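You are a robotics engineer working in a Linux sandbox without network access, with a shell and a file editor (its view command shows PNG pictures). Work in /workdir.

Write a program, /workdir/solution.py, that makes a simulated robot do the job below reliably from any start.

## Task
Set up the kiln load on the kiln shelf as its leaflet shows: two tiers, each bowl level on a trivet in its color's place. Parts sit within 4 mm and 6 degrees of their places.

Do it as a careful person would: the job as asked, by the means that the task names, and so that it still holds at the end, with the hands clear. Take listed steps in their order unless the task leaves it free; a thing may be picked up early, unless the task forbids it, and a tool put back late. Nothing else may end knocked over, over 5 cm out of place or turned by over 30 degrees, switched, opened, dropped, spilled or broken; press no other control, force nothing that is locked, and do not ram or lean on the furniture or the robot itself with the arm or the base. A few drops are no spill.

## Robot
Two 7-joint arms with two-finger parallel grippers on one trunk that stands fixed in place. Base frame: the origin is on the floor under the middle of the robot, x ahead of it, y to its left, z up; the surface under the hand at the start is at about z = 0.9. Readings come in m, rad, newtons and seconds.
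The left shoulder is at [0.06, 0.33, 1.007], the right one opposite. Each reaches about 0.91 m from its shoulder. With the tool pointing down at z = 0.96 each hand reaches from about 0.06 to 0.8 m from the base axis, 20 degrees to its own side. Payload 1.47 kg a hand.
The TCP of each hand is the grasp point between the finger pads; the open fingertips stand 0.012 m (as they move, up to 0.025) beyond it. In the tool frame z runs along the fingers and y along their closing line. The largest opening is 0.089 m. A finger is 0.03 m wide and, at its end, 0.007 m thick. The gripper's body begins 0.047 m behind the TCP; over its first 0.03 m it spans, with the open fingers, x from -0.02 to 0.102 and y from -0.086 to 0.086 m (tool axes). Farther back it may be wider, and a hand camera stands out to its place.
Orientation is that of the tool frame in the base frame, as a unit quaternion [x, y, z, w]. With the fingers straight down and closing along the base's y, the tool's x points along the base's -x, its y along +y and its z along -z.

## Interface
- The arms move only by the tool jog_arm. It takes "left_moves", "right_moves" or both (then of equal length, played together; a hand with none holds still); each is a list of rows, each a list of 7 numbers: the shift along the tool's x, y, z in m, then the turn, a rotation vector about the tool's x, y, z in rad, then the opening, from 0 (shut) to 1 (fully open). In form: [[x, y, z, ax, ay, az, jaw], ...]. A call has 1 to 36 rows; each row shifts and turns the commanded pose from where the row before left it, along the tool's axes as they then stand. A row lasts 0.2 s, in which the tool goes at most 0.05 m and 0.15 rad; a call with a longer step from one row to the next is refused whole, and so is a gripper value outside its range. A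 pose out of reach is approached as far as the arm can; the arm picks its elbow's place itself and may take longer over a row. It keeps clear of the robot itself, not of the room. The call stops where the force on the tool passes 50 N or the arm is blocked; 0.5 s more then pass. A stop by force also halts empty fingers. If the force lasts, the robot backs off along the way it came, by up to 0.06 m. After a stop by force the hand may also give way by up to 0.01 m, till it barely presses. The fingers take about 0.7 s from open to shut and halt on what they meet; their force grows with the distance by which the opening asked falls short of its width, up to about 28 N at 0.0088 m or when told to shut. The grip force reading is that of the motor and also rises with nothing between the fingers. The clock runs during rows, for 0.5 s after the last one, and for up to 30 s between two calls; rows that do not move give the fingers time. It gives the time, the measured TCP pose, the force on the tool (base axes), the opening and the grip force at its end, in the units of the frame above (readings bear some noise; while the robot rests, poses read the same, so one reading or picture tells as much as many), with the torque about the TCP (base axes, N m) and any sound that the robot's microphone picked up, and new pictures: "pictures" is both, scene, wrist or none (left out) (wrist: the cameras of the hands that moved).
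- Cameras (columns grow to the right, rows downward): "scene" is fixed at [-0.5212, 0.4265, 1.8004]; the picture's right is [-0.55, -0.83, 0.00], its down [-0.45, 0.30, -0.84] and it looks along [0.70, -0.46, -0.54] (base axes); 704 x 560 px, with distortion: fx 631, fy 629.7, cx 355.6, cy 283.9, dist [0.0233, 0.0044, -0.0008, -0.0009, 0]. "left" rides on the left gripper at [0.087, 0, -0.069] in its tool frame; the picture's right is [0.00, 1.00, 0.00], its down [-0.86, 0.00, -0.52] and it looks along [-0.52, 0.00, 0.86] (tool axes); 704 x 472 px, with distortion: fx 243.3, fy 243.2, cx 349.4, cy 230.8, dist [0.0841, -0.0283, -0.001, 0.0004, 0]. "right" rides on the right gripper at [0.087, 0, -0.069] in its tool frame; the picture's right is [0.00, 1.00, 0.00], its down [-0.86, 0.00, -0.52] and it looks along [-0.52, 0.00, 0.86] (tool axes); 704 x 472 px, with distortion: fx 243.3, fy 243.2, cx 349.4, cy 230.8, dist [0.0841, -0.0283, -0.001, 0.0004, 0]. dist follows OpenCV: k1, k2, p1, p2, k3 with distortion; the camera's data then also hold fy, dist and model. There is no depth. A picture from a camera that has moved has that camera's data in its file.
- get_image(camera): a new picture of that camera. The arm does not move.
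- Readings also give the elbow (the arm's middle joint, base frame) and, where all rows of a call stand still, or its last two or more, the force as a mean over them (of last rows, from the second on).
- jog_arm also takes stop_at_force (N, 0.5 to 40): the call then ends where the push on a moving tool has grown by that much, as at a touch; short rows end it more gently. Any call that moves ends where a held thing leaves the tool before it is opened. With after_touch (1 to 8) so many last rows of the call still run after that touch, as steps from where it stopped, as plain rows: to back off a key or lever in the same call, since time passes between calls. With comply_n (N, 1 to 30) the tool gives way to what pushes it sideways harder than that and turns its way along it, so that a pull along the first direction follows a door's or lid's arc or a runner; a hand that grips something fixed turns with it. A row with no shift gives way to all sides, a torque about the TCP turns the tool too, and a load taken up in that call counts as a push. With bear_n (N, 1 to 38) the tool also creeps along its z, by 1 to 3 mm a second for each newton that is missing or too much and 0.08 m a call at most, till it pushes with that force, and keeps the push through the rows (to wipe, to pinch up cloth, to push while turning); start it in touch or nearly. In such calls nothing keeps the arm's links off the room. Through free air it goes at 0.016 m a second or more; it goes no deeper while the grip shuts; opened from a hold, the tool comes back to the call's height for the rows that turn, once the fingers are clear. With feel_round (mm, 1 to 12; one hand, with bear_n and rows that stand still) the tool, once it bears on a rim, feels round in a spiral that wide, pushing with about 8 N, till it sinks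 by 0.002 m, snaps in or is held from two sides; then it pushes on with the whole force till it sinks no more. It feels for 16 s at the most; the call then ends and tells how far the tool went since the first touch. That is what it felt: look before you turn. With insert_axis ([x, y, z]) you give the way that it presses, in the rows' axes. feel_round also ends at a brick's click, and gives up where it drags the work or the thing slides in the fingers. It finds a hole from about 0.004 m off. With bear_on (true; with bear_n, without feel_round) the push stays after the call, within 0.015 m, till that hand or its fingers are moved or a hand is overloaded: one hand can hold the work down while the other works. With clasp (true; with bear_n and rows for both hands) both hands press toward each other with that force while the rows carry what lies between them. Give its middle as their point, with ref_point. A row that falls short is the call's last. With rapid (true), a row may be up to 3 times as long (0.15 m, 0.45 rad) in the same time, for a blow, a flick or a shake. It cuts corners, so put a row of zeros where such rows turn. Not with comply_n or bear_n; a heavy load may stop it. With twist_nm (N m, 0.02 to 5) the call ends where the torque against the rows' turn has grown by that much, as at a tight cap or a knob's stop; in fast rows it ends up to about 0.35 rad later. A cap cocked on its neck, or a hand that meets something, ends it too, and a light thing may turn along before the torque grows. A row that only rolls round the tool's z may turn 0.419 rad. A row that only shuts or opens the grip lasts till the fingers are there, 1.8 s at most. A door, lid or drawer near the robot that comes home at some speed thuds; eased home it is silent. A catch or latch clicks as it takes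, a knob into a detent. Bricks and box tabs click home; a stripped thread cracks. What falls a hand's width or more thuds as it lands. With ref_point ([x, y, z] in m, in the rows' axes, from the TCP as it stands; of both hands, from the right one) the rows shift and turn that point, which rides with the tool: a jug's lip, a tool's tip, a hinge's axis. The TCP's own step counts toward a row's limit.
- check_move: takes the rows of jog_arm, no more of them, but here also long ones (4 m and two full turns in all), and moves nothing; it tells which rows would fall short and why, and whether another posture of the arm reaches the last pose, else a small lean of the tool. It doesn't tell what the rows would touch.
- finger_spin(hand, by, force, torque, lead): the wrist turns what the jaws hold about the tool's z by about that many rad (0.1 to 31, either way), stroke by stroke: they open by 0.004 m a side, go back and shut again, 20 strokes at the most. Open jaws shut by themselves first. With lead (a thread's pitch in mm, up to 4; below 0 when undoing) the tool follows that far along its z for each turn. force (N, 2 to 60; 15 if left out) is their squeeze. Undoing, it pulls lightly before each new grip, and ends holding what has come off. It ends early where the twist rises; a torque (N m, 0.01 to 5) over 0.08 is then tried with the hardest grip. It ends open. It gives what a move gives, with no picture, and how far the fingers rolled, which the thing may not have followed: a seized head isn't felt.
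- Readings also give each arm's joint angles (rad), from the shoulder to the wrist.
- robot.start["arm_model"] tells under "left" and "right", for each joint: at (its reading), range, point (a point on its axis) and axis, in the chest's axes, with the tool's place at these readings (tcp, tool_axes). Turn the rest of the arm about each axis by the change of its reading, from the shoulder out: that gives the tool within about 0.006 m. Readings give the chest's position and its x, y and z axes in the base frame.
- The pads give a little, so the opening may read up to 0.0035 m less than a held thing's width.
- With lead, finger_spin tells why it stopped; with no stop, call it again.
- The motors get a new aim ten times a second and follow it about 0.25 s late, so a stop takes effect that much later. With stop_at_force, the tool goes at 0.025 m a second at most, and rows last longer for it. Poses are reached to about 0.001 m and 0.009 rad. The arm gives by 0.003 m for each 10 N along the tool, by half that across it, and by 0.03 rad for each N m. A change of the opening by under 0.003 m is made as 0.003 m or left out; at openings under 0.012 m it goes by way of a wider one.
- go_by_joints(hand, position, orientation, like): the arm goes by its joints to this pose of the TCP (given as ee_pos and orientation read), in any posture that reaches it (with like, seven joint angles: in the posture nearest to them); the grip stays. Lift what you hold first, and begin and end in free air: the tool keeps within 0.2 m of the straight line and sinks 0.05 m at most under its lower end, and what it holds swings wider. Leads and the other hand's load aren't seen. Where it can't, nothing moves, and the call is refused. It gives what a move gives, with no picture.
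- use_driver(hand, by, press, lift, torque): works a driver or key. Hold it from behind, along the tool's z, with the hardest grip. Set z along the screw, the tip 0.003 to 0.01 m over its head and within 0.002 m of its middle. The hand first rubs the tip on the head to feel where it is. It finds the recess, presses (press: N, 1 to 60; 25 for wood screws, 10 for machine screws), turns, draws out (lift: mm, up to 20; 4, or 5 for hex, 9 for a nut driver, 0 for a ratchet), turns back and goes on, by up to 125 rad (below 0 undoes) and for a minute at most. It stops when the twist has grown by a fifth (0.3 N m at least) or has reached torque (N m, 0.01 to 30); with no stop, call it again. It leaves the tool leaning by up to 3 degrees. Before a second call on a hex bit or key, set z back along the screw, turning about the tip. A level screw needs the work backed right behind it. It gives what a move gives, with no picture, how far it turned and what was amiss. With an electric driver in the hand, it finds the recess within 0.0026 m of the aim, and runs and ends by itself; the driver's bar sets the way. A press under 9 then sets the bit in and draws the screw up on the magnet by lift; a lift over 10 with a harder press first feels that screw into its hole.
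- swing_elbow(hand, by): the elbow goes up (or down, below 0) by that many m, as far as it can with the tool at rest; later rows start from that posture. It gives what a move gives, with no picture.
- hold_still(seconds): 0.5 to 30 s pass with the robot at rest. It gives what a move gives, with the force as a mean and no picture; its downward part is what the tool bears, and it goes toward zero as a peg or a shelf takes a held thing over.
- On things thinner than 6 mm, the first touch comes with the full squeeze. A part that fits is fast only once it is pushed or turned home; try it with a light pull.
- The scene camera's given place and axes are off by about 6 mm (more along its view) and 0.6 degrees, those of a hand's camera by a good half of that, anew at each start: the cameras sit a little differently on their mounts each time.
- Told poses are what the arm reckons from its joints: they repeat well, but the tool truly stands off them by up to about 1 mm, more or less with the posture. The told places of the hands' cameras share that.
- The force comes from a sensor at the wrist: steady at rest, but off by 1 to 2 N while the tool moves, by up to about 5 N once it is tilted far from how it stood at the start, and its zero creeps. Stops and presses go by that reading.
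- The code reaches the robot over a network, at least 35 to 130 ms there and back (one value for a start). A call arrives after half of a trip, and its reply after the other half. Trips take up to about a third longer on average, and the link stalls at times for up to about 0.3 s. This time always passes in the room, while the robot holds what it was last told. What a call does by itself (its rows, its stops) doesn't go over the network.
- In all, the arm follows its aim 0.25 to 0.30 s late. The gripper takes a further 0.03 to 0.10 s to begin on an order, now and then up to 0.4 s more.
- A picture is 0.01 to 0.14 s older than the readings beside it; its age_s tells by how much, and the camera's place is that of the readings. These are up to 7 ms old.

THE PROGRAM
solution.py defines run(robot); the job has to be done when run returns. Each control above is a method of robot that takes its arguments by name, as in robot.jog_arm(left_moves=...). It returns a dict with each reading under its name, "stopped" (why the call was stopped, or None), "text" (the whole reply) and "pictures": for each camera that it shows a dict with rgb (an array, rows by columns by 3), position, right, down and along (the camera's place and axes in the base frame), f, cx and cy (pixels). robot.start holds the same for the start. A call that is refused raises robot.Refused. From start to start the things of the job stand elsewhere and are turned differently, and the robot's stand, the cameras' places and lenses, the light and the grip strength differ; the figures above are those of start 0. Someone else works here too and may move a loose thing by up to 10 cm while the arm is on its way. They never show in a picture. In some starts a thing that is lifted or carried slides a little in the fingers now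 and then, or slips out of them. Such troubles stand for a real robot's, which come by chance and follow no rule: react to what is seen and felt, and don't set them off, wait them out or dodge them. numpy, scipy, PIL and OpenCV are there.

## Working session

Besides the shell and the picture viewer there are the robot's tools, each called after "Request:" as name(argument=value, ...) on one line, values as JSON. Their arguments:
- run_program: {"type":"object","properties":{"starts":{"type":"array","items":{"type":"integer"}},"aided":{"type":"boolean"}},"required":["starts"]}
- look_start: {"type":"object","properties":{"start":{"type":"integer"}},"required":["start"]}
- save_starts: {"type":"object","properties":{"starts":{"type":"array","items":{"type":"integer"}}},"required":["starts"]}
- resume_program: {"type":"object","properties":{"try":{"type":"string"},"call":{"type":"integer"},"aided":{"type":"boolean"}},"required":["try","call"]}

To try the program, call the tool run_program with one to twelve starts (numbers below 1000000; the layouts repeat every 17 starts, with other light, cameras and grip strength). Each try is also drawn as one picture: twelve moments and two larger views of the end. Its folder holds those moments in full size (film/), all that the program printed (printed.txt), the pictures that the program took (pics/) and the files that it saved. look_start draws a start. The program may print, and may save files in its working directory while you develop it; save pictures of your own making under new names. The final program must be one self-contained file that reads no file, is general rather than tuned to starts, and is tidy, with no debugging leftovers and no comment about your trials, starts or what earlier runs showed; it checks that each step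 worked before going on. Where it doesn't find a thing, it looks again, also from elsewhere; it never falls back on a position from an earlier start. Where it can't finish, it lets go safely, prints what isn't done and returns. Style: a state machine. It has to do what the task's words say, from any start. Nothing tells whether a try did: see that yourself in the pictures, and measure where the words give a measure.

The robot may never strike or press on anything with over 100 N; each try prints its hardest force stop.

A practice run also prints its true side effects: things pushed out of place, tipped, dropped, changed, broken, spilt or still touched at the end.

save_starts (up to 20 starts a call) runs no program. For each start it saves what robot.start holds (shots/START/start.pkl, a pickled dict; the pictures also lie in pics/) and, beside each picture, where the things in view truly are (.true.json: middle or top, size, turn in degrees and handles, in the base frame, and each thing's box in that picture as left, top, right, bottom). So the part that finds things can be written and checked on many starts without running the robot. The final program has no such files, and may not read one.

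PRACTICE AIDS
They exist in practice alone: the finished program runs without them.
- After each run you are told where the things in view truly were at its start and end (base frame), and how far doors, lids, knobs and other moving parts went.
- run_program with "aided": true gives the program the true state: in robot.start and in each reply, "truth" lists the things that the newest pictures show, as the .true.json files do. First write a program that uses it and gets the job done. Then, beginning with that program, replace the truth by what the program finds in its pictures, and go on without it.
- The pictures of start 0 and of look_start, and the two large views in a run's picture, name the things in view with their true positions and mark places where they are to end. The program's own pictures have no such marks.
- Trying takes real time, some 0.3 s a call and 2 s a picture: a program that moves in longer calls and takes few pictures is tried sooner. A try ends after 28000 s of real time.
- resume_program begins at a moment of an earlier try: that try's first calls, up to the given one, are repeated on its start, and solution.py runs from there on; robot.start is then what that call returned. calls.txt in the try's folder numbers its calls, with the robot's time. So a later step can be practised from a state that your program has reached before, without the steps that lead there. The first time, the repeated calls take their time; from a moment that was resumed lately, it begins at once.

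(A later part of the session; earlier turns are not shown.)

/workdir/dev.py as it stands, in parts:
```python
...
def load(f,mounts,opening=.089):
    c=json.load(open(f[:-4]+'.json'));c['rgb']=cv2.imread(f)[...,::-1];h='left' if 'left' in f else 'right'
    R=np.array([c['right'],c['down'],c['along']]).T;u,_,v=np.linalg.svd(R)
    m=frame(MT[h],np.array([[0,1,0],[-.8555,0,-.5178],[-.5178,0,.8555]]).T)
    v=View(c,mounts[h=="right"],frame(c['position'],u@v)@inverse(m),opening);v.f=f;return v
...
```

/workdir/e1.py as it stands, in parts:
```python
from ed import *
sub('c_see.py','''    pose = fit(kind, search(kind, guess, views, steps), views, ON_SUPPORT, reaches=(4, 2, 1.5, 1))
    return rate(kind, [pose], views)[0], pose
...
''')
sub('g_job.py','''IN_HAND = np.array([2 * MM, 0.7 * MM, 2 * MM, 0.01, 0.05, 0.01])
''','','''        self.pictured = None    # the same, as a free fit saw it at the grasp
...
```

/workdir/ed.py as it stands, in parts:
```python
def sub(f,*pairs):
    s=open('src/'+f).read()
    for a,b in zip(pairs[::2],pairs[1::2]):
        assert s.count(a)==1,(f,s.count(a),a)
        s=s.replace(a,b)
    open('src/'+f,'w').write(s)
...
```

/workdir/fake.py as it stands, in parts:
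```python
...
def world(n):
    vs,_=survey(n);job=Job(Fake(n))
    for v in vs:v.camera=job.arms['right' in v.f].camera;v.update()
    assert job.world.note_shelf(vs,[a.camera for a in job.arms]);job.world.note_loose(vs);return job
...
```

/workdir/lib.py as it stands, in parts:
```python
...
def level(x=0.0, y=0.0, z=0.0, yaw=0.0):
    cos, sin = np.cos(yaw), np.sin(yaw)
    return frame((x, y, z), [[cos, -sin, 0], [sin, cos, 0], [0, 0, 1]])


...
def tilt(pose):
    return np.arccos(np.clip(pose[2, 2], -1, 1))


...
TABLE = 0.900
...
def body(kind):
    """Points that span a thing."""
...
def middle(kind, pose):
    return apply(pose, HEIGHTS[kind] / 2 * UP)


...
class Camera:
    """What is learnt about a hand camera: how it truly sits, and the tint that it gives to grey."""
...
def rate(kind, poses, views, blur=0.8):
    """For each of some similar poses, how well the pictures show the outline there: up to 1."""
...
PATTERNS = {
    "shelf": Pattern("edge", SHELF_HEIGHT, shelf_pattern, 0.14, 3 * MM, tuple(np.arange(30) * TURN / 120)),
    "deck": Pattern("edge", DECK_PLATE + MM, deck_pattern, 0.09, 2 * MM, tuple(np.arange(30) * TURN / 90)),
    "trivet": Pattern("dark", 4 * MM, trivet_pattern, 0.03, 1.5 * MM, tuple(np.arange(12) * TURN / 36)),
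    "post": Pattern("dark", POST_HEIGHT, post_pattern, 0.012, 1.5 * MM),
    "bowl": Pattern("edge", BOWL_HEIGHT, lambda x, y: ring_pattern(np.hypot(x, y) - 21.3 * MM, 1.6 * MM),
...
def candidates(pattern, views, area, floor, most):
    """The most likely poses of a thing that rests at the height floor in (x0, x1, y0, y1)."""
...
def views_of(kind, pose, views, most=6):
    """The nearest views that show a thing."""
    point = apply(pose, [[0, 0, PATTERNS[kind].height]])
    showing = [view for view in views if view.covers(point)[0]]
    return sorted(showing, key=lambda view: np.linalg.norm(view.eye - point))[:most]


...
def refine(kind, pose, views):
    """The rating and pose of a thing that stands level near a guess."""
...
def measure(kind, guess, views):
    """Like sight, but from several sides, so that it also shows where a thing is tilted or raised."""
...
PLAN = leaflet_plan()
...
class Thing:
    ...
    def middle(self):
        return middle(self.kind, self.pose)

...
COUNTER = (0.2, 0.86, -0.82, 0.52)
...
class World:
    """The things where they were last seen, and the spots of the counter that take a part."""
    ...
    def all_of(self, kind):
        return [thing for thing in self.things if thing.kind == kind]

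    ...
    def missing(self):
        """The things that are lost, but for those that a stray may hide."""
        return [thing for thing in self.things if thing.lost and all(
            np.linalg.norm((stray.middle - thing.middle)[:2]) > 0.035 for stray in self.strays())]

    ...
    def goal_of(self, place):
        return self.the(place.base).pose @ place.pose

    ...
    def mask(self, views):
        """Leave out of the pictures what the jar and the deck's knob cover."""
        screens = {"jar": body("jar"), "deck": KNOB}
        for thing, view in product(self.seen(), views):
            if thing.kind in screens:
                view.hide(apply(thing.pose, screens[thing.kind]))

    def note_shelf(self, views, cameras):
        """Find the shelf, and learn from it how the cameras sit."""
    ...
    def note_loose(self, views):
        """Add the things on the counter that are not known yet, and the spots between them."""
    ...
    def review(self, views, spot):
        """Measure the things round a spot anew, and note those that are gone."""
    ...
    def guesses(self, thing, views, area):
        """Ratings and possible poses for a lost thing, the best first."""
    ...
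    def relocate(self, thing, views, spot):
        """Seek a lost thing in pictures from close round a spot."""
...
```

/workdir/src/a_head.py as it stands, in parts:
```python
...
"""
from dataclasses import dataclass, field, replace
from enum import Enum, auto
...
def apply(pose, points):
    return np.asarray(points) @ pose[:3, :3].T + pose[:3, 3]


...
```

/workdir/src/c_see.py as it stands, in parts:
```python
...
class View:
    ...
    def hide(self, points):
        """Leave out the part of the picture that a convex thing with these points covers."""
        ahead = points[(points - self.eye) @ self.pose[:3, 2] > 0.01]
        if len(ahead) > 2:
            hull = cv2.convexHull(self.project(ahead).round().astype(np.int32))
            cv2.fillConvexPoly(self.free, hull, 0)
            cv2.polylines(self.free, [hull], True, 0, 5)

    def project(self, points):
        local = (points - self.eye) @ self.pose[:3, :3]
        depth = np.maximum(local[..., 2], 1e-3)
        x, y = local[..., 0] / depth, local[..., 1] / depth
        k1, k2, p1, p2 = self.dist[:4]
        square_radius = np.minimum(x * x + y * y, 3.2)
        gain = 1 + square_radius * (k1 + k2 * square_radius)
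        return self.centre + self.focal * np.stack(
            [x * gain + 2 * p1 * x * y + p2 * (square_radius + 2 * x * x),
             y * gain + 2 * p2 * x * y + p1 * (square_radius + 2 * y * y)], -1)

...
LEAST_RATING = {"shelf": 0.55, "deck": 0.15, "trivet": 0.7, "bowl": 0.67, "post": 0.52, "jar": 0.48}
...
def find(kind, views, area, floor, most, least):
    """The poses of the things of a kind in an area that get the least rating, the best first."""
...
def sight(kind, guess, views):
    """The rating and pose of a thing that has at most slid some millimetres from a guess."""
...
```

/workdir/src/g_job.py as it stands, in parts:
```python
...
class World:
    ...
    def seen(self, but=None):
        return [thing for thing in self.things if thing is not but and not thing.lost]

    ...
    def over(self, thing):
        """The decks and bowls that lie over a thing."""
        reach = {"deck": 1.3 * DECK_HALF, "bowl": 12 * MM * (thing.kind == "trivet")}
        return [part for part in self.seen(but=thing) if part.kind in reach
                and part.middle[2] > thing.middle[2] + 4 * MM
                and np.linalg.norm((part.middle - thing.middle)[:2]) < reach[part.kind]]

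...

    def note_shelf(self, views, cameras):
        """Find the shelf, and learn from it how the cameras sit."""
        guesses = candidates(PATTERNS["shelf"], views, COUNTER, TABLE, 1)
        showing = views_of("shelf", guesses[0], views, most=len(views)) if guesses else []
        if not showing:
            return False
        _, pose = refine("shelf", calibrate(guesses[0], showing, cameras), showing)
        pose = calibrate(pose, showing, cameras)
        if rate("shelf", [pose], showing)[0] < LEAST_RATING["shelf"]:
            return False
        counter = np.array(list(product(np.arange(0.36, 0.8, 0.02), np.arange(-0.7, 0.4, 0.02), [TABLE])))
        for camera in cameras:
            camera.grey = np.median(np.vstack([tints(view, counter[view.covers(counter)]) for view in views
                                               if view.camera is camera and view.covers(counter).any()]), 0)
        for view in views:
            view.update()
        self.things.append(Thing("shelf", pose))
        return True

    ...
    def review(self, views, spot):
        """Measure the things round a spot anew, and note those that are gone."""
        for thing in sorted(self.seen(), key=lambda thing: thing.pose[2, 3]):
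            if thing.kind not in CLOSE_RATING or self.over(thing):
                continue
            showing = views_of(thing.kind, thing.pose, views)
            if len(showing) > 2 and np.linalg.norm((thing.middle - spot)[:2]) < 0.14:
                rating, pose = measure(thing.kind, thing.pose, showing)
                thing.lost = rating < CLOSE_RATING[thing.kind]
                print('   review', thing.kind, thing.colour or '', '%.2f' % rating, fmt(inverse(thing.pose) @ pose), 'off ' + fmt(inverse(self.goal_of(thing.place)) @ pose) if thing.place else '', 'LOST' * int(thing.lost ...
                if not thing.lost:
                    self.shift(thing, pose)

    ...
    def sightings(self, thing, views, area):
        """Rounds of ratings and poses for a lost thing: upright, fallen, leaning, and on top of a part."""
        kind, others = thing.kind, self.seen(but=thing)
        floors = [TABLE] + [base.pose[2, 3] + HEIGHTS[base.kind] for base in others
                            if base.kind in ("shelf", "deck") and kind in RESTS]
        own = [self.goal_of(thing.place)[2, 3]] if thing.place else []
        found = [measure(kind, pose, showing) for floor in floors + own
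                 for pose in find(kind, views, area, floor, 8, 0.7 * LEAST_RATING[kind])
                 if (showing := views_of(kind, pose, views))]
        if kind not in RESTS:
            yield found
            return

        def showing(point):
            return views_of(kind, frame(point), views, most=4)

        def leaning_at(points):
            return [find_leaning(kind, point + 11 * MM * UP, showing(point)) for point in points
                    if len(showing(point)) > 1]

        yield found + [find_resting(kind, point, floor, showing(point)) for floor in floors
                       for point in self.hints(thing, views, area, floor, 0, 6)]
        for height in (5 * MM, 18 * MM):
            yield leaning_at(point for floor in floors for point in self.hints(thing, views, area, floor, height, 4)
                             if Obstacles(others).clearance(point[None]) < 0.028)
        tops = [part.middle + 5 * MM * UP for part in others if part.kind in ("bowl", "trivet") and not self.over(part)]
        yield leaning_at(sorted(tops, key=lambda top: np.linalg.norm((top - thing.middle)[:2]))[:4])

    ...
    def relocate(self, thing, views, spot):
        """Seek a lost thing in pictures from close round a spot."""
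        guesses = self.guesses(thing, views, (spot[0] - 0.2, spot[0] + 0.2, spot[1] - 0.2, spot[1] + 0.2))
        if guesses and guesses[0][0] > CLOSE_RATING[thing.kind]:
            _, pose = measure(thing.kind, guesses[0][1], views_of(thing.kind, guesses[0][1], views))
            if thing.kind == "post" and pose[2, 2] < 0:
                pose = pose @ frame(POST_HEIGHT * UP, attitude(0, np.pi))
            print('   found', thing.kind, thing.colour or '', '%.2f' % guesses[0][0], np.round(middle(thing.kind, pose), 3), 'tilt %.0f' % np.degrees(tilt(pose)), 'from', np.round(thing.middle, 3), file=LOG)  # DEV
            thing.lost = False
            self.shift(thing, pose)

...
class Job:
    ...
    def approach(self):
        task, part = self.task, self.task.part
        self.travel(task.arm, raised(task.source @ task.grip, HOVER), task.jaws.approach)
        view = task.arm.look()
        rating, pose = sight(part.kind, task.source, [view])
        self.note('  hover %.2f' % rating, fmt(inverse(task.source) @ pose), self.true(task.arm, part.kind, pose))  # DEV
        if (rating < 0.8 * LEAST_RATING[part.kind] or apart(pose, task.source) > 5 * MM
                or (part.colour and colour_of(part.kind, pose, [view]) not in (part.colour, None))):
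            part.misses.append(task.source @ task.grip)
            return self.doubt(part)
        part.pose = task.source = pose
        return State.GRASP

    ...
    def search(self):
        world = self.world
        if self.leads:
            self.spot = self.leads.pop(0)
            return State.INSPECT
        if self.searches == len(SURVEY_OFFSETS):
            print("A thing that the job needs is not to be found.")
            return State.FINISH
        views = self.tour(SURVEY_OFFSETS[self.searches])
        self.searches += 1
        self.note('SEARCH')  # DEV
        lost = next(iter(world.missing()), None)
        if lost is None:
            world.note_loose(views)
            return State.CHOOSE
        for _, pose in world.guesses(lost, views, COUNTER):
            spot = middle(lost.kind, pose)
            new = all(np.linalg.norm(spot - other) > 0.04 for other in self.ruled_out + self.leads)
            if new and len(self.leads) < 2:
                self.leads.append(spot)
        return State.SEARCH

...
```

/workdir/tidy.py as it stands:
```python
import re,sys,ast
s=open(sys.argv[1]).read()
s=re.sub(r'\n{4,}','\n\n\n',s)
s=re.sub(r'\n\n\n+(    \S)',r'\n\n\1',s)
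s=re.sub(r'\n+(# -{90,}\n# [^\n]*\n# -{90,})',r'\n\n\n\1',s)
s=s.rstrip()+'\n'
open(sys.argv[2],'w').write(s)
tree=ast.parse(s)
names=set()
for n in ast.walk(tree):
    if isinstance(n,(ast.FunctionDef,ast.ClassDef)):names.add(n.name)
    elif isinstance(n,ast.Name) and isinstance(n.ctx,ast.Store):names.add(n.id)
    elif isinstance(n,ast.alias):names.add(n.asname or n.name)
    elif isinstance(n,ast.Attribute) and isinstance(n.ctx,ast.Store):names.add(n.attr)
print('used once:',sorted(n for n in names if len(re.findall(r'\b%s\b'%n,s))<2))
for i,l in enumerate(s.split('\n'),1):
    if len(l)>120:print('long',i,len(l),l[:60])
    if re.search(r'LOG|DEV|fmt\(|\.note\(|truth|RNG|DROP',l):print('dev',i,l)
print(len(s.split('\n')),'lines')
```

```bash
cd /workdir && sed -n 90,150p runs/026_start42502/calls.txt | tr '\n' ';'; echo; ls runs/026_start42502/pics/*.png | xargs -n1 basename | tr '\n' ' '; cat fake.py; cat build.sh; cat runs/026_start42502/pics/006_left.json
```

```text
90 119.6 s jog_arm;91 121.4 s jog_arm;92 122.6 s jog_arm;93 122.7 s get_image;94 126.3 s jog_arm;95 127.8 s jog_arm;96 129.2 s jog_arm;97 129.3 s check_move;98 134.1 s jog_arm;99 134.1 s get_image;100 134.2 s check_move;101 138.2 s jog_arm;102 138.3 s get_image;103 138.4 s check_move;104 142.8 s jog_arm;105 142.8 s get_image;106 142.9 s check_move;107 146.9 s jog_arm;108 147.0 s get_image;109 182.0 s jog_arm;110 183.4 s swing_elbow;111 183.5 s check_move;112 190.3 s jog_arm;113 190.4 s get_image;114 190.5 s check_move;115 192.9 s jog_arm;116 192.9 s get_image;117 193.0 s check_move;118 195.6 s jog_arm;119 195.7 s get_image;120 195.8 s check_move;121 198.4 s jog_arm;122 198.5 s get_image;123 198.5 s check_move;124 202.0 s jog_arm;125 202.0 s get_image;126 202.1 s check_move;127 206.0 s jog_arm;128 206.1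 s get_image;129 206.1 s check_move;130 208.8 s jog_arm;131 208.9 s get_image;132 208.9 s check_move;133 211.6 s jog_arm;134 211.6 s get_image;135 211.7 s check_move;136 215.3 s jog_arm;137 216.6 s swing_elbow;138 216.7 s get_image;139 216.7 s check_move;140 219.3 s jog_arm;141 219.4 s get_image;142 222.0 s jog_arm;143 223.1 s swing_elbow;144 224.5 s go_by_joints;145 224.5 s check_move;146 227.5 s jog_arm;147 227.6 s get_image;148 227.7 s check_move;149 229.9 s jog_arm;150 229.9 s get_image;
000_left.png 000_right.png 000_scene.png 006_left.png 010_left.png 013_left.png 017_left.png 021_left.png 025_left.png 028_left.png 032_left.png 037_left.png 040_left.png 048_right.png 051_right.png 054_right.png 058_right.png 061_right.png 065_right.png 069_right.png 072_right.png 076_right.png 079_right.png 083_right.png 088_right.png 092_right.png 095_right.png 103_right.png 107_right.png 111_right.png 119_right.png 122_right.png 126_right.png 129_right.png 135_left.png 139_left.png 142_left.png 145_left.png 148_left.png 152_left.png 155_left.png 158_left.png 162_left.png 166_left.png 172_right.png 175_right.png 179_right.png 182_right.png 185_right.png 188_right.png 192_right.png 195_right.png 198_right.png 201_right.png 204_right.png 208_right.png 211_right.png 215_right.png 218_right.png 222_right.png 225_right.png 228_right.png 231_right.png 236_left.png 239_left.png 242_left.png 245_left.png 249_left.png 253_left.png 256_left.png 259_left.png 263_left.png 267_left.png 274_right.png 277_right.png 280_right.png 283_right.png 286_right.png 289_right.png 292_right.png 296_right.png 299_right.png 302_right.png 305_right.png 309_right.png 312_right.png 315_right.png 318_right.png 322_right.png 325_right.png 328_right.png 331_right.png 336_left.png 339_left.png 342_left.png 345_left.png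 348_left.png 351_left.png 354_left.png 357_left.png 362_left.png 365_left.png 371_right.png 374_right.png 377_right.png 380_right.png 383_right.png 386_right.png 390_right.png 393_right.png 396_right.png 399_right.png 402_right.png 406_right.png 409_right.png 412_right.png 415_right.png 420_right.png 423_right.png 426_right.png 430_right.png from dev import *
class Fake:
    class Refused(Exception):pass
    def __init__(s,n):s.start=pickle.load(open('shots/%d/start.pkl'%n,'rb'))
    def check_move(s,**k):return {'text':'ok'}
def world(n):
    vs,_=survey(n);job=Job(Fake(n))
    for v in vs:v.camera=job.arms['right' in v.f].camera;v.update()
    assert job.world.note_shelf(vs,[a.camera for a in job.arms]);job.world.note_loose(vs);return job
if __name__=='__main__':
  W={};ims=[]
  for n in range(17):
    t=time.time();job=world(n);w=W[n]=job.world;print(n,len(w.things),len(w.spots),'%.1f'%(time.time()-t),end='; ')
  pickle.dump(W,open('worlds.pkl','wb'))
#!/bin/bash
cd /workdir; cat src/[a-z]_*.py > lib.py
if [ "$1" = final ]; then grep -v '# DEV$' lib.py > /tmp/s.py; python tidy.py /tmp/s.py solution.py; elif [ "$1" = dev ]; then sed "s/DROP = 0.0 /DROP = ${2:-0.0} /" lib.py > solution.py; fi
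{"position": [0.5516, 0.2147, 1.1871], "right": [-1.0, -0.0019, 0.0009], "down": [-0.0011, 0.8534, 0.5214], "along": [-0.0018, 0.5214, -0.8534], "f": 243.3, "cx": 349.4, "cy": 230.8, "fy": 243.2, "dist": [0.0841, -0.0283, -0.001, 0.0004, 0], "model": "radial", "age_s": 0.089}
```

```bash
cd /workdir && cat dev.py | head -60; python - <<'E'
import cv2,numpy as np
ims=[cv2.imread('runs/026_start42502/pics/%s_right.png'%n)[40:340,152:552] for n in (119,122,126,129)]
ims=[cv2.resize(i,None,fx=1.6,fy=1.6,interpolation=cv2.INTER_CUBIC) for i in ims]
cv2.imwrite('v.png',np.vstack([np.hstack(ims[:2]),np.hstack(ims[2:])]))
E
```

```text
import json,glob,time,sys,os,pickle
from lib import *
np.set_printoptions(precision=4,suppress=True,linewidth=200)
MT={'left':[.085,-.0008,-.069],'right':[.0867,-.0007,-.0692]}
def load(f,mounts,opening=.089):
    c=json.load(open(f[:-4]+'.json'));c['rgb']=cv2.imread(f)[...,::-1];h='left' if 'left' in f else 'right'
    R=np.array([c['right'],c['down'],c['along']]).T;u,_,v=np.linalg.svd(R)
    m=frame(MT[h],np.array([[0,1,0],[-.8555,0,-.5178],[-.5178,0,.8555]]).T)
    v=View(c,mounts[h=="right"],frame(c['position'],u@v)@inverse(m),opening);v.f=f;return v
def survey(n):
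    d='runs/%s_start%d/pics/'%('008' if n<9 else '009',n);mounts=[Camera(),Camera()]
    return [load(f,mounts) for f in sorted(glob.glob(d+'*t.png')) if '/000' not in f],mounts
def truth(n):
    T={}
    for f in glob.glob('shots/%d/pics/*.true.json'%n):
        for t in json.load(open(f))['things']:T[(t['name'],tuple(t['centre']))]=t
    out=[]
    for t in T.values():
        k=t['name'].split()[-1];y=np.radians(t['yaw']+90);c=np.array(t['centre'])
        if k=='trivet':c[:2]-=.0063*np.array([np.cos(y),np.sin(y)])
        out.append((k,t['name'].split()[0],level(c[0],c[1],.9,y)))
    return out
def draw(v,items,scale=1):
    im=cv2.resize(np.uint8(v.rgb[...,::-1]),None,fx=scale,fy=scale,interpolation=cv2.INTER_CUBIC)
    for k,T in items:
        e=outline_in(v,k,T);p=v.project(apply(T,e[:,:3]))
        if len(p):
          for q,s in zip(p,v.sees(p)):
            if abs(q).max()<3000:cv2.circle(im,tuple(np.int32(((q+.5)*scale-.5)*16)),10,(0,255,0) if s else (0,0,255),-1,16,4)
    return im
def tile(ims,cols,f='v.png'):
    h=max(i.shape[0] for i in ims);w=max(i.shape[1] for i in ims)
    ims=[cv2.copyMakeBorder(i,0,h-i.shape[0],0,w-i.shape[1],0) for i in ims]
    while len(ims)%cols:ims.append(ims[0]*0)
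    cv2.imwrite(f,np.vstack([np.hstack(ims[i:i+cols]) for i in range(0,len(ims),cols)]))
def calsurvey(n):
    sh,m=pickle.load(open('cal.pkl','rb'))[n];vs,mounts=survey(n)
    for a,b in zip(mounts,m):a.mount=b.copy()
    for v in vs:v.update()
    return vs,sh
def runviews(run,nums,opening=.089):
    import re
    f=[x for x in ('runs/%s/log.txt'%run,'runs/%s/printed.txt'%run) if os.path.exists(x)][0]
    l=[x for x in open(f) if ' things ' in x][-1];m=eval(l.split('things')[1]);cams=[Camera(),Camera()]
    for c,v in zip(cams,m):c.mount=np.array(v)/1000
    return [load(glob.glob('runs/%s/pics/%03d_*t.png'%(run,n))[0],cams,opening) for n in nums]
```

View /workdir/v.png

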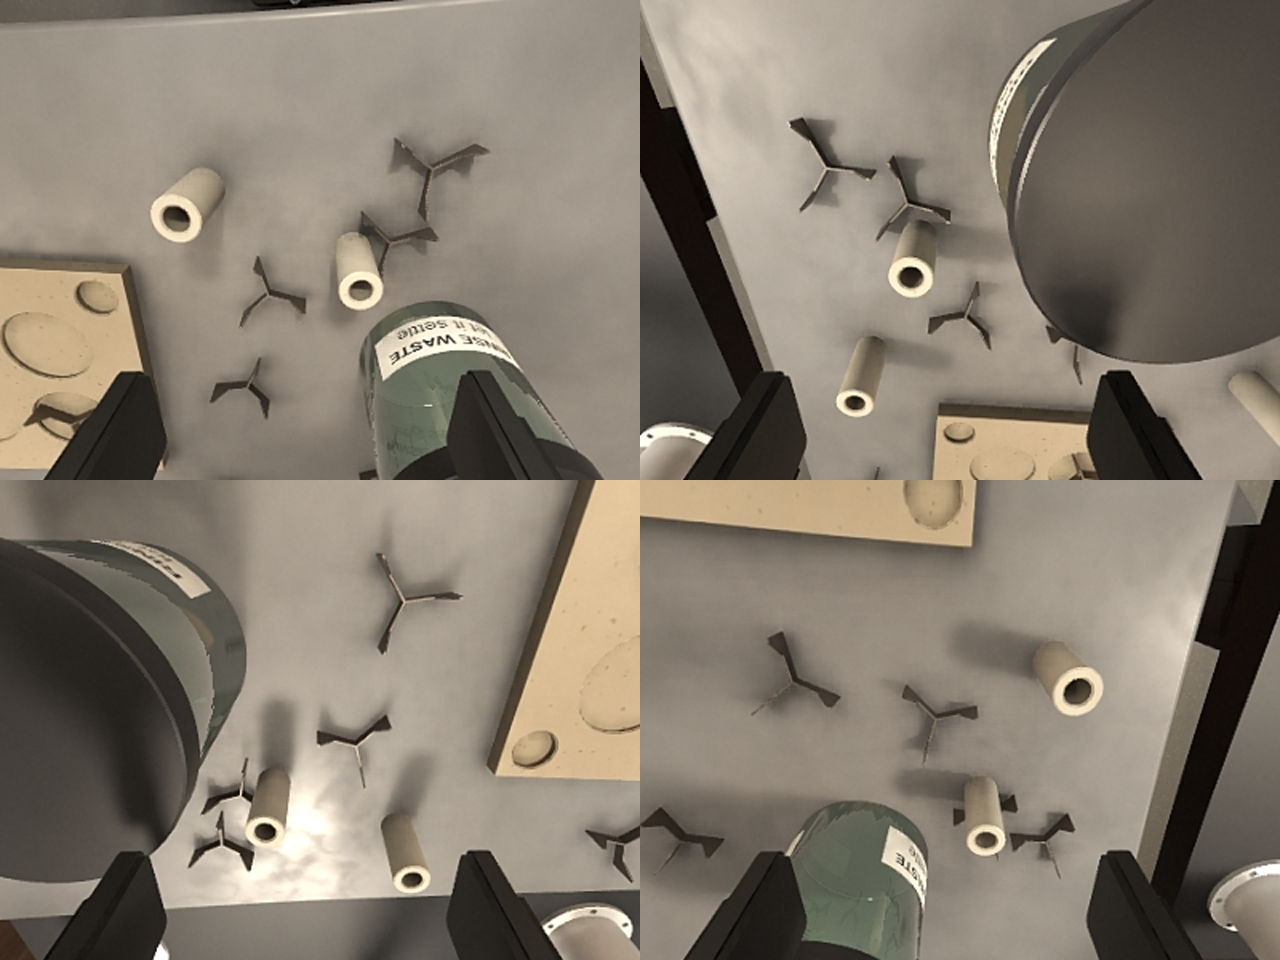

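```bash
cd /workdir && cat > rw.py <<'E'
from dev import *
import lib
def rworld(run):
    d='runs/%s/pics/'%run;cams=[Camera(),Camera()]
    fs=[f for f in sorted(glob.glob(d+'*t.png')) if '/000' not in f]
    vs=[load(f,cams) for f in fs[:21]]
    w=World();assert w.note_shelf(vs,cams);w.note_loose(vs)
    return w,cams
def rviews(run,nums,cams,opening=.089):
    return [load(glob.glob('runs/%s/pics/%03d_*t.png'%(run,n))[0],cams,opening) for n in nums]
if __name__=='__main__':
    w,cams=rworld(sys.argv[1]);pickle.dump((w,cams),open('/tmp/w_%s.pkl'%sys.argv[1],'wb'))
    for t in w.things:print(t.kind,t.colour,np.round(t.middle,3))
E
python rw.py 026_start42502; cat > t47.py <<'E'
from rw import *
lib.LOG=sys.stdout
run='026_start42502';w,cams=pickle.load(open('/tmp/w_%s.pkl'%run,'rb'))
t=min(w.all_of('trivet'),key=lambda t:np.linalg.norm(t.middle[:2]-(.38,.225)))
f=min(w.all_of('trivet'),key=lambda t:np.linalg.norm(t.middle[:2]-(.659,-.143)));f.place=PLAN[0];f.pose=w.goal_of(PLAN[0])
t.lost=True;t.pose=level(.43,.06,.9)
vs=rviews(run,(119,122,126,129),cams);w.mask(vs)
t0=time.time();w.relocate(t,vs,t.middle);print(t.lost,time.time()-t0)
E
python t47.py
```

```text
shelf None [ 0.514 -0.189  0.907]
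leaflet None [ 0.726 -0.09   1.036]
jar None [0.52  0.101 0.963]
deck None [ 0.58  -0.393  0.905]
post None [ 0.39  -0.035  0.927]
post None [0.431 0.048 0.927]
post None [ 0.378 -0.314  0.928]
post None [ 0.659 -0.073  0.927]
trivet None [ 0.535 -0.032  0.91 ]
trivet None [0.4   0.112 0.91 ]
trivet None [0.374 0.224 0.91 ]
trivet None [0.64  0.075 0.91 ]
trivet None [ 0.457 -0.007  0.91 ]
trivet None [ 0.368 -0.189  0.91 ]
trivet None [ 0.653 -0.145  0.91 ]
bowl green [ 0.521 -0.528  0.91 ]
bowl purple [ 0.603 -0.522  0.91 ]
bowl red [ 0.575 -0.635  0.91 ]
bowl blue [ 0.684 -0.62   0.91 ]
bowl orange [ 0.713 -0.487  0.91 ]
bowl white [ 0.546 -0.706  0.91 ]
bowl yellow [ 0.744 -0.401  0.91 ]
     free trivet [0.92 0.93] [0.1 0.1 0.8|0.5 0.4 -0.0]
     free trivet [0.9 0.9] [-0.2 -0.2 0.8|0.5 0.3 0.4]
     free trivet [0.83 0.84] [-0.3 0.2 0.6|0.7 1.5 0.1]
     free trivet [0.68 0.68] [0.0 -0.0 0.6|0.1 0.7 -0.1]
     free trivet [0.83 0.86] [9.1 -1.0 -8.3|0.5 2.5 0.0]
     free trivet [0.85 0.87] [5.8 -1.0 -5.5|0.2 2.3 -1.0]
     hyp trivet 0.92 [ 0.457 -0.007  0.91 ] tilt 0 False
     hyp trivet 0.90 [0.385 0.09  0.91 ] tilt 0 True
     hyp trivet 0.83 [ 0.535 -0.032  0.91 ] tilt 0 False
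     hyp trivet 0.68 [0.426 0.07  0.91 ] tilt 0 True
     hyp trivet 0.86 [0.635 0.072 0.916] tilt 3 False
     hyp trivet 0.85 [0.631 0.069 0.92 ] tilt 0 False
     hyp trivet 0.60 [0.4   0.081 0.913] tilt 90 True
     hyp trivet 0.58 [0.399 0.082 0.913] tilt 90 True
     hyp trivet 0.77 [0.637 0.072 0.912] tilt 90 False
     free trivet [0.9 0.9] [-0.2 -0.2 0.7|0.5 0.4 0.4]
   found trivet  0.90 [0.385 0.09  0.91 ] tilt 0 from [0.43 0.06 0.91]
False 9.381226062774658
```

```bash
cd /workdir && cat runs/026_start42502/pics/107_right.json; echo; cat runs/026_start42502/pics/111_right.json; echo; for n in 119 122 126 129; do cut -c1-45 runs/026_start42502/pics/${n}_right.json; echo; done; cat > t47.py <<'E'
from rw import *
lib.LOG=sys.stdout
run='026_start42502';w,cams=pickle.load(open('/tmp/w_%s.pkl'%run,'rb'))
t=min(w.all_of('trivet'),key=lambda t:np.linalg.norm(t.middle[:2]-(.38,.225)))
f=min(w.all_of('trivet'),key=lambda t:np.linalg.norm(t.middle[:2]-(.659,-.143)));f.place=PLAN[0];f.pose=w.goal_of(PLAN[0])
vs=rviews(run,(119,122,126,129),cams);w.mask(vs)
spot=np.mean([v.tool[:3,3]-.025*v.tool[:3,0] for v in vs],0);print([np.round(v.tool[:3,3]-.025*v.tool[:3,0],3) for v in vs])
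spot=vs[0].tool[:3,3]-.025*vs[0].tool[:3,0]
t.lost=True;t.pose=level(*spot[:2],.9);spot=t.middle
def insp(vs,spot):
    sought=w.missing();w.review(vs,spot)
    for th in dict.fromkeys(sought+w.things):
        if th in w.missing():print('RELOCATE',th.kind,th.middle);w.relocate(th,vs,spot)
    print('missing',[(x.kind,x.middle) for x in w.missing()])
insp(vs,spot)
E
python t47.py | grep -v free
```

```text
{"position": [0.3939, 0.2875, 1.0333], "right": [0.954, -0.3, 0.0013], "down": [-0.2576, -0.8168, 0.5161], "along": [-0.1537, -0.4927, -0.8565], "f": 243.3, "cx": 349.4, "cy": 230.8, "fy": 243.2, "dist": [0.0841, -0.0283, -0.001, 0.0004, 0], "model": "radial", "age_s": 0.103}
{"position": [0.3928, 0.2874, 0.9987], "right": [0.9562, -0.2925, 0.0014], "down": [-0.2515, -0.8194, 0.5151], "along": [-0.1494, -0.4929, -0.8572], "f": 243.3, "cx": 349.4, "cy": 230.8, "fy": 243.2, "dist": [0.0841, -0.0283, -0.001, 0.0004, 0], "model": "radial", "age_s": 0.082}
{"position": [0.3375, 0.0264, 1.1194], "right

{"position": [0.4524, 0.132, 1.1192], "right"

{"position": [0.5605, 0.0144, 1.1194], "right

{"position": [0.4448, -0.0911, 1.1194], "righ

[array([0.449, 0.021, 1.05 ]), array([0.449, 0.021, 1.05 ]), array([0.449, 0.021, 1.05 ]), array([0.449, 0.021, 1.05 ])]
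   review post  0.83 [0.1 -0.1 -0.0|0.0 0.0 0.0]  
   review post  0.86 [-0.2 -0.9 -0.0|-0.0 -0.0 0.0]  
   review trivet  0.83 [0.1 -0.3 0.0|-0.0 0.0 -0.5]  
   review trivet  0.29 [-3.9 -1.6 -0.0|0.0 -0.0 -14.7]  LOST
   review trivet  0.92 [-0.4 -0.1 0.1|0.0 -0.0 -0.4]  
RELOCATE trivet [0.4487 0.0212 0.91  ]
     hyp trivet 0.90 [0.385 0.09  0.91 ] tilt 0 True
     hyp trivet 0.92 [ 0.457 -0.007  0.91 ] tilt 0 False
     hyp trivet 0.87 [0.64  0.076 0.91 ] tilt 0 False
     hyp trivet 0.83 [ 0.535 -0.032  0.91 ] tilt 0 False
     hyp trivet 0.68 [0.426 0.07  0.91 ] tilt 0 True
     hyp trivet 0.86 [ 0.551 -0.158  0.924] tilt 0 False
     hyp trivet 0.86 [0.635 0.072 0.916] tilt 2 False
     hyp trivet 0.86 [ 0.551 -0.161  0.921] tilt 0 False
     hyp trivet 0.85 [0.631 0.069 0.92 ] tilt 0 False
     hyp trivet 0.92 [0.385 0.09  0.91 ] tilt 0 True
     hyp trivet 0.60 [0.4   0.081 0.912] tilt 90 True
     hyp trivet 0.77 [0.637 0.072 0.912] tilt 90 False
     hyp trivet 0.91 [ 0.369 -0.19   0.91 ] tilt 0 False
   found trivet  0.92 [0.385 0.09  0.91 ] tilt 0 from [0.449 0.021 0.91 ]
RELOCATE trivet [0.4    0.1121 0.91  ]
     hyp trivet 0.90 [0.385 0.09  0.91 ] tilt 0 False
     hyp trivet 0.92 [ 0.457 -0.007  0.91 ] tilt 0 False
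     hyp trivet 0.87 [0.64  0.076 0.91 ] tilt 0 False
     hyp trivet 0.83 [ 0.535 -0.032  0.91 ] tilt 0 False
     hyp trivet 0.68 [0.426 0.07  0.91 ] tilt 0 True
     hyp trivet 0.86 [ 0.551 -0.158  0.924] tilt 0 False
     hyp trivet 0.86 [0.635 0.072 0.916] tilt 2 False
     hyp trivet 0.86 [ 0.551 -0.161  0.921] tilt 0 False
     hyp trivet 0.85 [0.631 0.069 0.92 ] tilt 0 False
     hyp trivet 0.77 [0.637 0.072 0.912] tilt 90 False
     hyp trivet 0.91 [ 0.369 -0.19   0.91 ] tilt 0 False
     hyp trivet 0.93 [ 0.369 -0.189  0.911] tilt 0 False
     hyp trivet 0.84 [ 0.551 -0.16   0.922] tilt 2 False
     hyp trivet 0.84 [ 0.551 -0.16   0.922] tilt 2 False
     hyp trivet 0.93 [ 0.369 -0.189  0.911] tilt 0 False
     hyp trivet 0.55 [ 0.479 -0.171  0.926] tilt 107 True
     hyp trivet 0.82 [ 0.551 -0.16   0.922] tilt 2 False
     hyp trivet 0.90 [0.386 0.09  0.911] tilt 0 False
     hyp trivet 0.93 [ 0.457 -0.007  0.911] tilt 1 False
     hyp trivet 0.92 [ 0.535 -0.032  0.911] tilt 1 False
   found trivet  0.68 [0.426 0.07  0.91 ] tilt 0 from [0.4   0.112 0.91 ]
missing []
```

```bash
cd /workdir && cat >> t47.py <<'E'
t2=min(w.all_of('trivet'),key=lambda t:np.linalg.norm(t.middle[:2]-(.426,.07)))
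for nums in ((208,211,215,218),(222,225,228,231),(309,312,315,318),(322,325,328,331),(406,409,412,415),(420,423,426,430)):
    vs=rviews(run,nums,cams);w.mask(vs);spot=vs[0].tool[:3,3]-.025*vs[0].tool[:3,0];spot[2]=.91;print('SPOT',spot)
    t2.lost=True;t2.pose=level(.4,.112,.9)
    if np.linalg.norm(spot[:2]-(.426,.07))<.1:insp(vs,spot)
E
python t47.py | grep -v -E "free|False" | sed -n '/SPOT/,$p'
```

```text
SPOT [ 0.5648 -0.6316  0.91  ]
SPOT [ 0.6535 -0.2691  0.91  ]
SPOT [ 0.5133 -0.5213  0.91  ]
SPOT [ 0.6477 -0.3955  0.91  ]
SPOT [ 0.6468 -0.2089  0.91  ]
SPOT [ 0.4184 -0.4548  0.91  ]
```

```bash
cd /workdir && cat > t48.py <<'E'
from rw import *
lib.LOG=sys.stdout
run='026_start42502';w,cams=pickle.load(open('/tmp/w_%s.pkl'%run,'rb'))
near=lambda *p:min(w.all_of('trivet'),key=lambda t:np.linalg.norm(t.middle[:2]-p))
f=near(.659,-.143);f.place=PLAN[0];f.pose=w.goal_of(PLAN[0])
t2=near(.4,.112);t2.lost=True
near(.38,.225).pose=level(.385,.09,.9)
vs=rviews(run,(135,139,142,145,148,152,155,158,162,166,172,175,179,182,185,188,192,195,198,201,204),cams);w.mask(vs)
t0=time.time()
for r,p in w.guesses(t2,vs,COUNTER):print('G',r,middle('trivet',p),tilt(p))
print(time.time()-t0)
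for c in candidates(PATTERNS['trivet'],vs,COUNTER,TABLE,20):print(c[:2,3],'%.2f'%refine('trivet',c,views_of('trivet',c,vs))[0])
vs=rviews(run,(119,122,126,129),cams);w.mask(vs)
for d in (0,.0004,.0008,.0012):
  s=(.449+d,.021+d);print()
  for i,c in enumerate(candidates(PATTERNS['trivet'],vs,(s[0]-.2,s[0]+.2,s[1]-.2,s[1]+.2),TABLE,20)):
    if np.linalg.norm(c[:2,3]-(.426,.07))<.02:
      r,p=refine('trivet',c,views_of('trivet',c,vs));print(i,c[:2,3],'%.2f'%r,measure('trivet',p,views_of('trivet',p,vs))[0],[round(rate('trivet',[p],[v])[0],2) for v in vs])
E
python t48.py | grep -v -E "free|False"
```

```text
     hyp trivet 0.56 [ 0.413 -0.371  0.913] tilt 90 True
     hyp trivet 0.52 [ 0.414 -0.454  0.913] tilt 90 True
     hyp trivet 0.54 [ 0.39  -0.033  0.912] tilt 90 True
     hyp trivet 0.62 [ 0.564 -0.631  0.913] tilt 90 True
     hyp trivet 0.51 [ 0.737 -0.394  0.913] tilt 90 True
     hyp trivet 0.56 [ 0.419 -0.455  0.912] tilt 90 True
     hyp trivet 0.57 [ 0.412 -0.37   0.913] tilt 90 True
     hyp trivet 0.55 [ 0.409 -0.478  0.912] tilt 90 True
     hyp trivet 0.51 [ 0.382 -0.318  0.935] tilt 111 True
     hyp trivet 0.59 [ 0.729 -0.408  0.917] tilt 31 True
     hyp trivet 0.62 [ 0.563 -0.633  0.924] tilt 57 True
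     hyp trivet 0.54 [0.731 0.06  0.948] tilt 53 True
     hyp trivet 0.59 [ 0.73  -0.251  0.925] tilt 89 True
     hyp trivet 0.54 [0.73  0.06  0.948] tilt 53 True
     hyp trivet 0.62 [ 0.732 -0.262  0.933] tilt 43 True
G 0.617503049567586 [ 0.5641 -0.6311  0.9125] 1.5707963267713285
G 0.5839296011097013 [ 0.7319 -0.2624  0.9334] 0.7570996227201341
G 0.5818278815676724 [ 0.5626 -0.6334  0.9237] 0.9971306644613637
G 0.5655752665782368 [ 0.4121 -0.37    0.9125] 1.5707963267867626
G 0.5625757179933051 [ 0.4127 -0.3712  0.9125] 1.5707963267843832
G 0.5578273014253368 [ 0.4189 -0.4547  0.9125] 1.5707963268312068
G 0.5514689777822424 [ 0.7293 -0.4076  0.917 ] 0.5332973543923527
G 0.5482021234502719 [ 0.4089 -0.4778  0.9125] 1.570796326784827
G 0.545587272136664 [ 0.7298 -0.2512  0.9253] 1.550545842918406
G 0.5394438948929446 [ 0.3903 -0.0333  0.9125] 1.5707963268205876
G 0.5158270937980056 [ 0.4142 -0.454   0.9125] 1.570796326775872
G 0.5149337648335337 [ 0.7371 -0.3942  0.9125] 1.5707963267940555
G 0.5012468214529232 [0.7304 0.0598 0.9479] 0.9245645861313355
G 0.500481988668761 [0.7305 0.0598 0.9478] 0.925087656498128
G 0.47433031859212865 [ 0.3818 -0.3185  0.9349] 1.9395170904842076
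146.01408529281616
[ 0.3695 -0.1885] 0.90
[ 0.5345 -0.031 ] 0.93
[0.389  0.0905] 0.88
[ 0.458 -0.007] 0.92
[0.6395 0.0755] 0.91
[ 0.6965 -0.79  ] 0.47
[ 0.7265 -0.412 ] 0.35
[ 0.4295 -0.691 ] 0.16
[ 0.7265 -0.3895] 0.31
[ 0.4595 -0.706 ] 0.22
[ 0.3005 -0.3745] 0.06
[ 0.554 -0.16 ] 0.74
[ 0.698 -0.499] 0.28
[ 0.401 -0.709] 0.27
[ 0.4265 -0.463 ] 0.22
[ 0.6965 -0.4765] 0.24
[ 0.668  -0.6295] 0.30
[ 0.4205 -0.373 ] 0.19
[ 0.668  -0.6085] 0.26
[ 0.512 -0.544] 0.38

7 [0.429 0.07 ] 0.68 0.679339217364533 [np.float64(0.43), np.float64(0.77), np.float64(0.53), np.float64(0.57)]
9 [0.4215 0.088 ] 0.27 0.2528174069851604 [np.float64(0.32), np.float64(0.1), np.float64(0.35), np.float64(0.1)]

8 [0.4279 0.0704] 0.68 0.6794761780770798 [np.float64(0.43), np.float64(0.77), np.float64(0.53), np.float64(0.57)]
9 [0.4204 0.0884] 0.27 0.3092497866516758 [np.float64(0.32), np.float64(0.1), np.float64(0.35), np.float64(0.1)]

8 [0.4283 0.0693] 0.68 0.6795329101211988 [np.float64(0.43), np.float64(0.77), np.float64(0.53), np.float64(0.57)]
9 [0.4208 0.0873] 0.27 0.25224155436402707 [np.float64(0.32), np.float64(0.1), np.float64(0.35), np.float64(0.11)]

7 [0.4287 0.0697] 0.68 0.6794697102099538 [np.float64(0.43), np.float64(0.77), np.float64(0.53), np.float64(0.57)]
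9 [0.4212 0.0877] 0.27 0.2737603358124287 [np.float64(0.32), np.float64(0.1), np.float64(0.35), np.float64(0.1)]
```

```bash
cd /workdir && cp -r src src_v2 && cat ed.py && python - <<'E'
from ed import sub
sub('a_head.py','from dataclasses import','from copy import copy\nfrom dataclasses import')
sub('c_see.py','''    def project(self, points):
''','''    def without(self, screens):
        """A copy in which some convex things are left out, too."""
        view = copy(self)
        view.free = self.free.copy()
        for points in screens:
            view.hide(points)
        return view

    def project(self, points):
''')
sub('d_world.py','''    def note_shelf(self''','''    def past_posts(self, views, thing):
        """The views for looking at a thing: without what the posts round it cover."""
        posts = [apply(post.pose, body("post")) for post in self.seen(but=thing)
                 if post.kind == "post" and post.upright and not self.over(post)]
        return [view.without(posts) for view in views]

    def note_shelf(self''',
'measure(thing.kind, thing.pose, showing)','measure(thing.kind, thing.pose, self.past_posts(showing, thing))',
'''find(kind, views, area, floor, 8, 0.7 * LEAST_RATING[kind])''','''find(kind, views, area, floor, 6 + 2 * len(self.all_of(kind)), 0.7 * LEAST_RATING[kind])''',
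'''        guesses = self.guesses(thing, views, (spot''','''        views = self.past_posts(views, thing)
        guesses = self.guesses(thing, views, (spot''')
sub('g_job.py','world.guesses(lost, views, COUNTER)','world.guesses(lost, world.past_posts(views, lost), COUNTER)',
'rating, pose = sight(part.kind, task.source, [view])','rating, pose = sight(part.kind, task.source, self.world.past_posts([view], part))')
E
./build.sh; sed -i '/^t2=min/,$d' t47.py; python t47.py | grep -v -E "free|False"; sed -i 's/w.mask(vs)/w.mask(vs);vs=w.past_posts(vs,t2)/' t48.py; python t48.py | grep -v -E "free|False"
```

```text
def sub(f,*pairs):
    s=open('src/'+f).read()
    for a,b in zip(pairs[::2],pairs[1::2]):
        assert s.count(a)==1,(f,s.count(a),a)
        s=s.replace(a,b)
    open('src/'+f,'w').write(s)
def between(f,a,b,new):
    s=open('src/'+f).read();assert s.count(a)==1,(f,a,s.count(a));i=s.index(a);j=s.index(b,i+1)
    open('src/'+f,'w').write(s[:i]+new+s[j:])
[array([0.449, 0.021, 1.05 ]), array([0.449, 0.021, 1.05 ]), array([0.449, 0.021, 1.05 ]), array([0.449, 0.021, 1.05 ])]
   review post  0.83 [0.1 -0.1 -0.0|0.0 0.0 0.0]  
   review post  0.86 [-0.2 -0.9 -0.0|-0.0 -0.0 0.0]  
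   review trivet  0.83 [0.1 -0.3 0.0|-0.0 0.0 -0.5]  
   review trivet  0.29 [-3.9 -1.6 -0.0|0.0 -0.0 -14.7]  LOST
   review trivet  0.92 [-0.4 -0.1 0.1|0.0 -0.0 -0.4]  
RELOCATE trivet [0.4487 0.0212 0.91  ]
     hyp trivet 0.90 [0.385 0.09  0.91 ] tilt 0 True
     hyp trivet 0.68 [0.426 0.07  0.91 ] tilt 0 True
     hyp trivet 0.92 [0.385 0.09  0.91 ] tilt 0 True
     hyp trivet 0.60 [0.4   0.081 0.912] tilt 90 True
   found trivet  0.92 [0.385 0.09  0.91 ] tilt 0 from [0.449 0.021 0.91 ]
RELOCATE trivet [0.4    0.1121 0.91  ]
     hyp trivet 0.68 [0.426 0.07  0.91 ] tilt 0 True
     hyp trivet 0.55 [ 0.479 -0.171  0.926] tilt 107 True
   found trivet  0.68 [0.426 0.07  0.91 ] tilt 0 from [0.4   0.112 0.91 ]
missing []Traceback (most recent call last):
  File "<stdin>", line 14, in <module>
  File "/workdir/ed.py", line 4, in sub
    assert s.count(a)==1,(f,s.count(a),a)
           ^^^^^^^^^^^^^
AssertionError: ('d_world.py', 0, '    def note_shelf(self')
Traceback (most recent call last):
  File "/workdir/t48.py", line 8, in <module>
    vs=rviews(run,(135,139,142,145,148,152,155,158,162,166,172,175,179,182,185,188,192,195,198,201,204),cams);w.mask(vs);vs=w.past_posts(vs,t2)
                                                                                                                            ^^^^^^^^^^^^
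AttributeError: 'World' object has no attribute 'past_posts'
```

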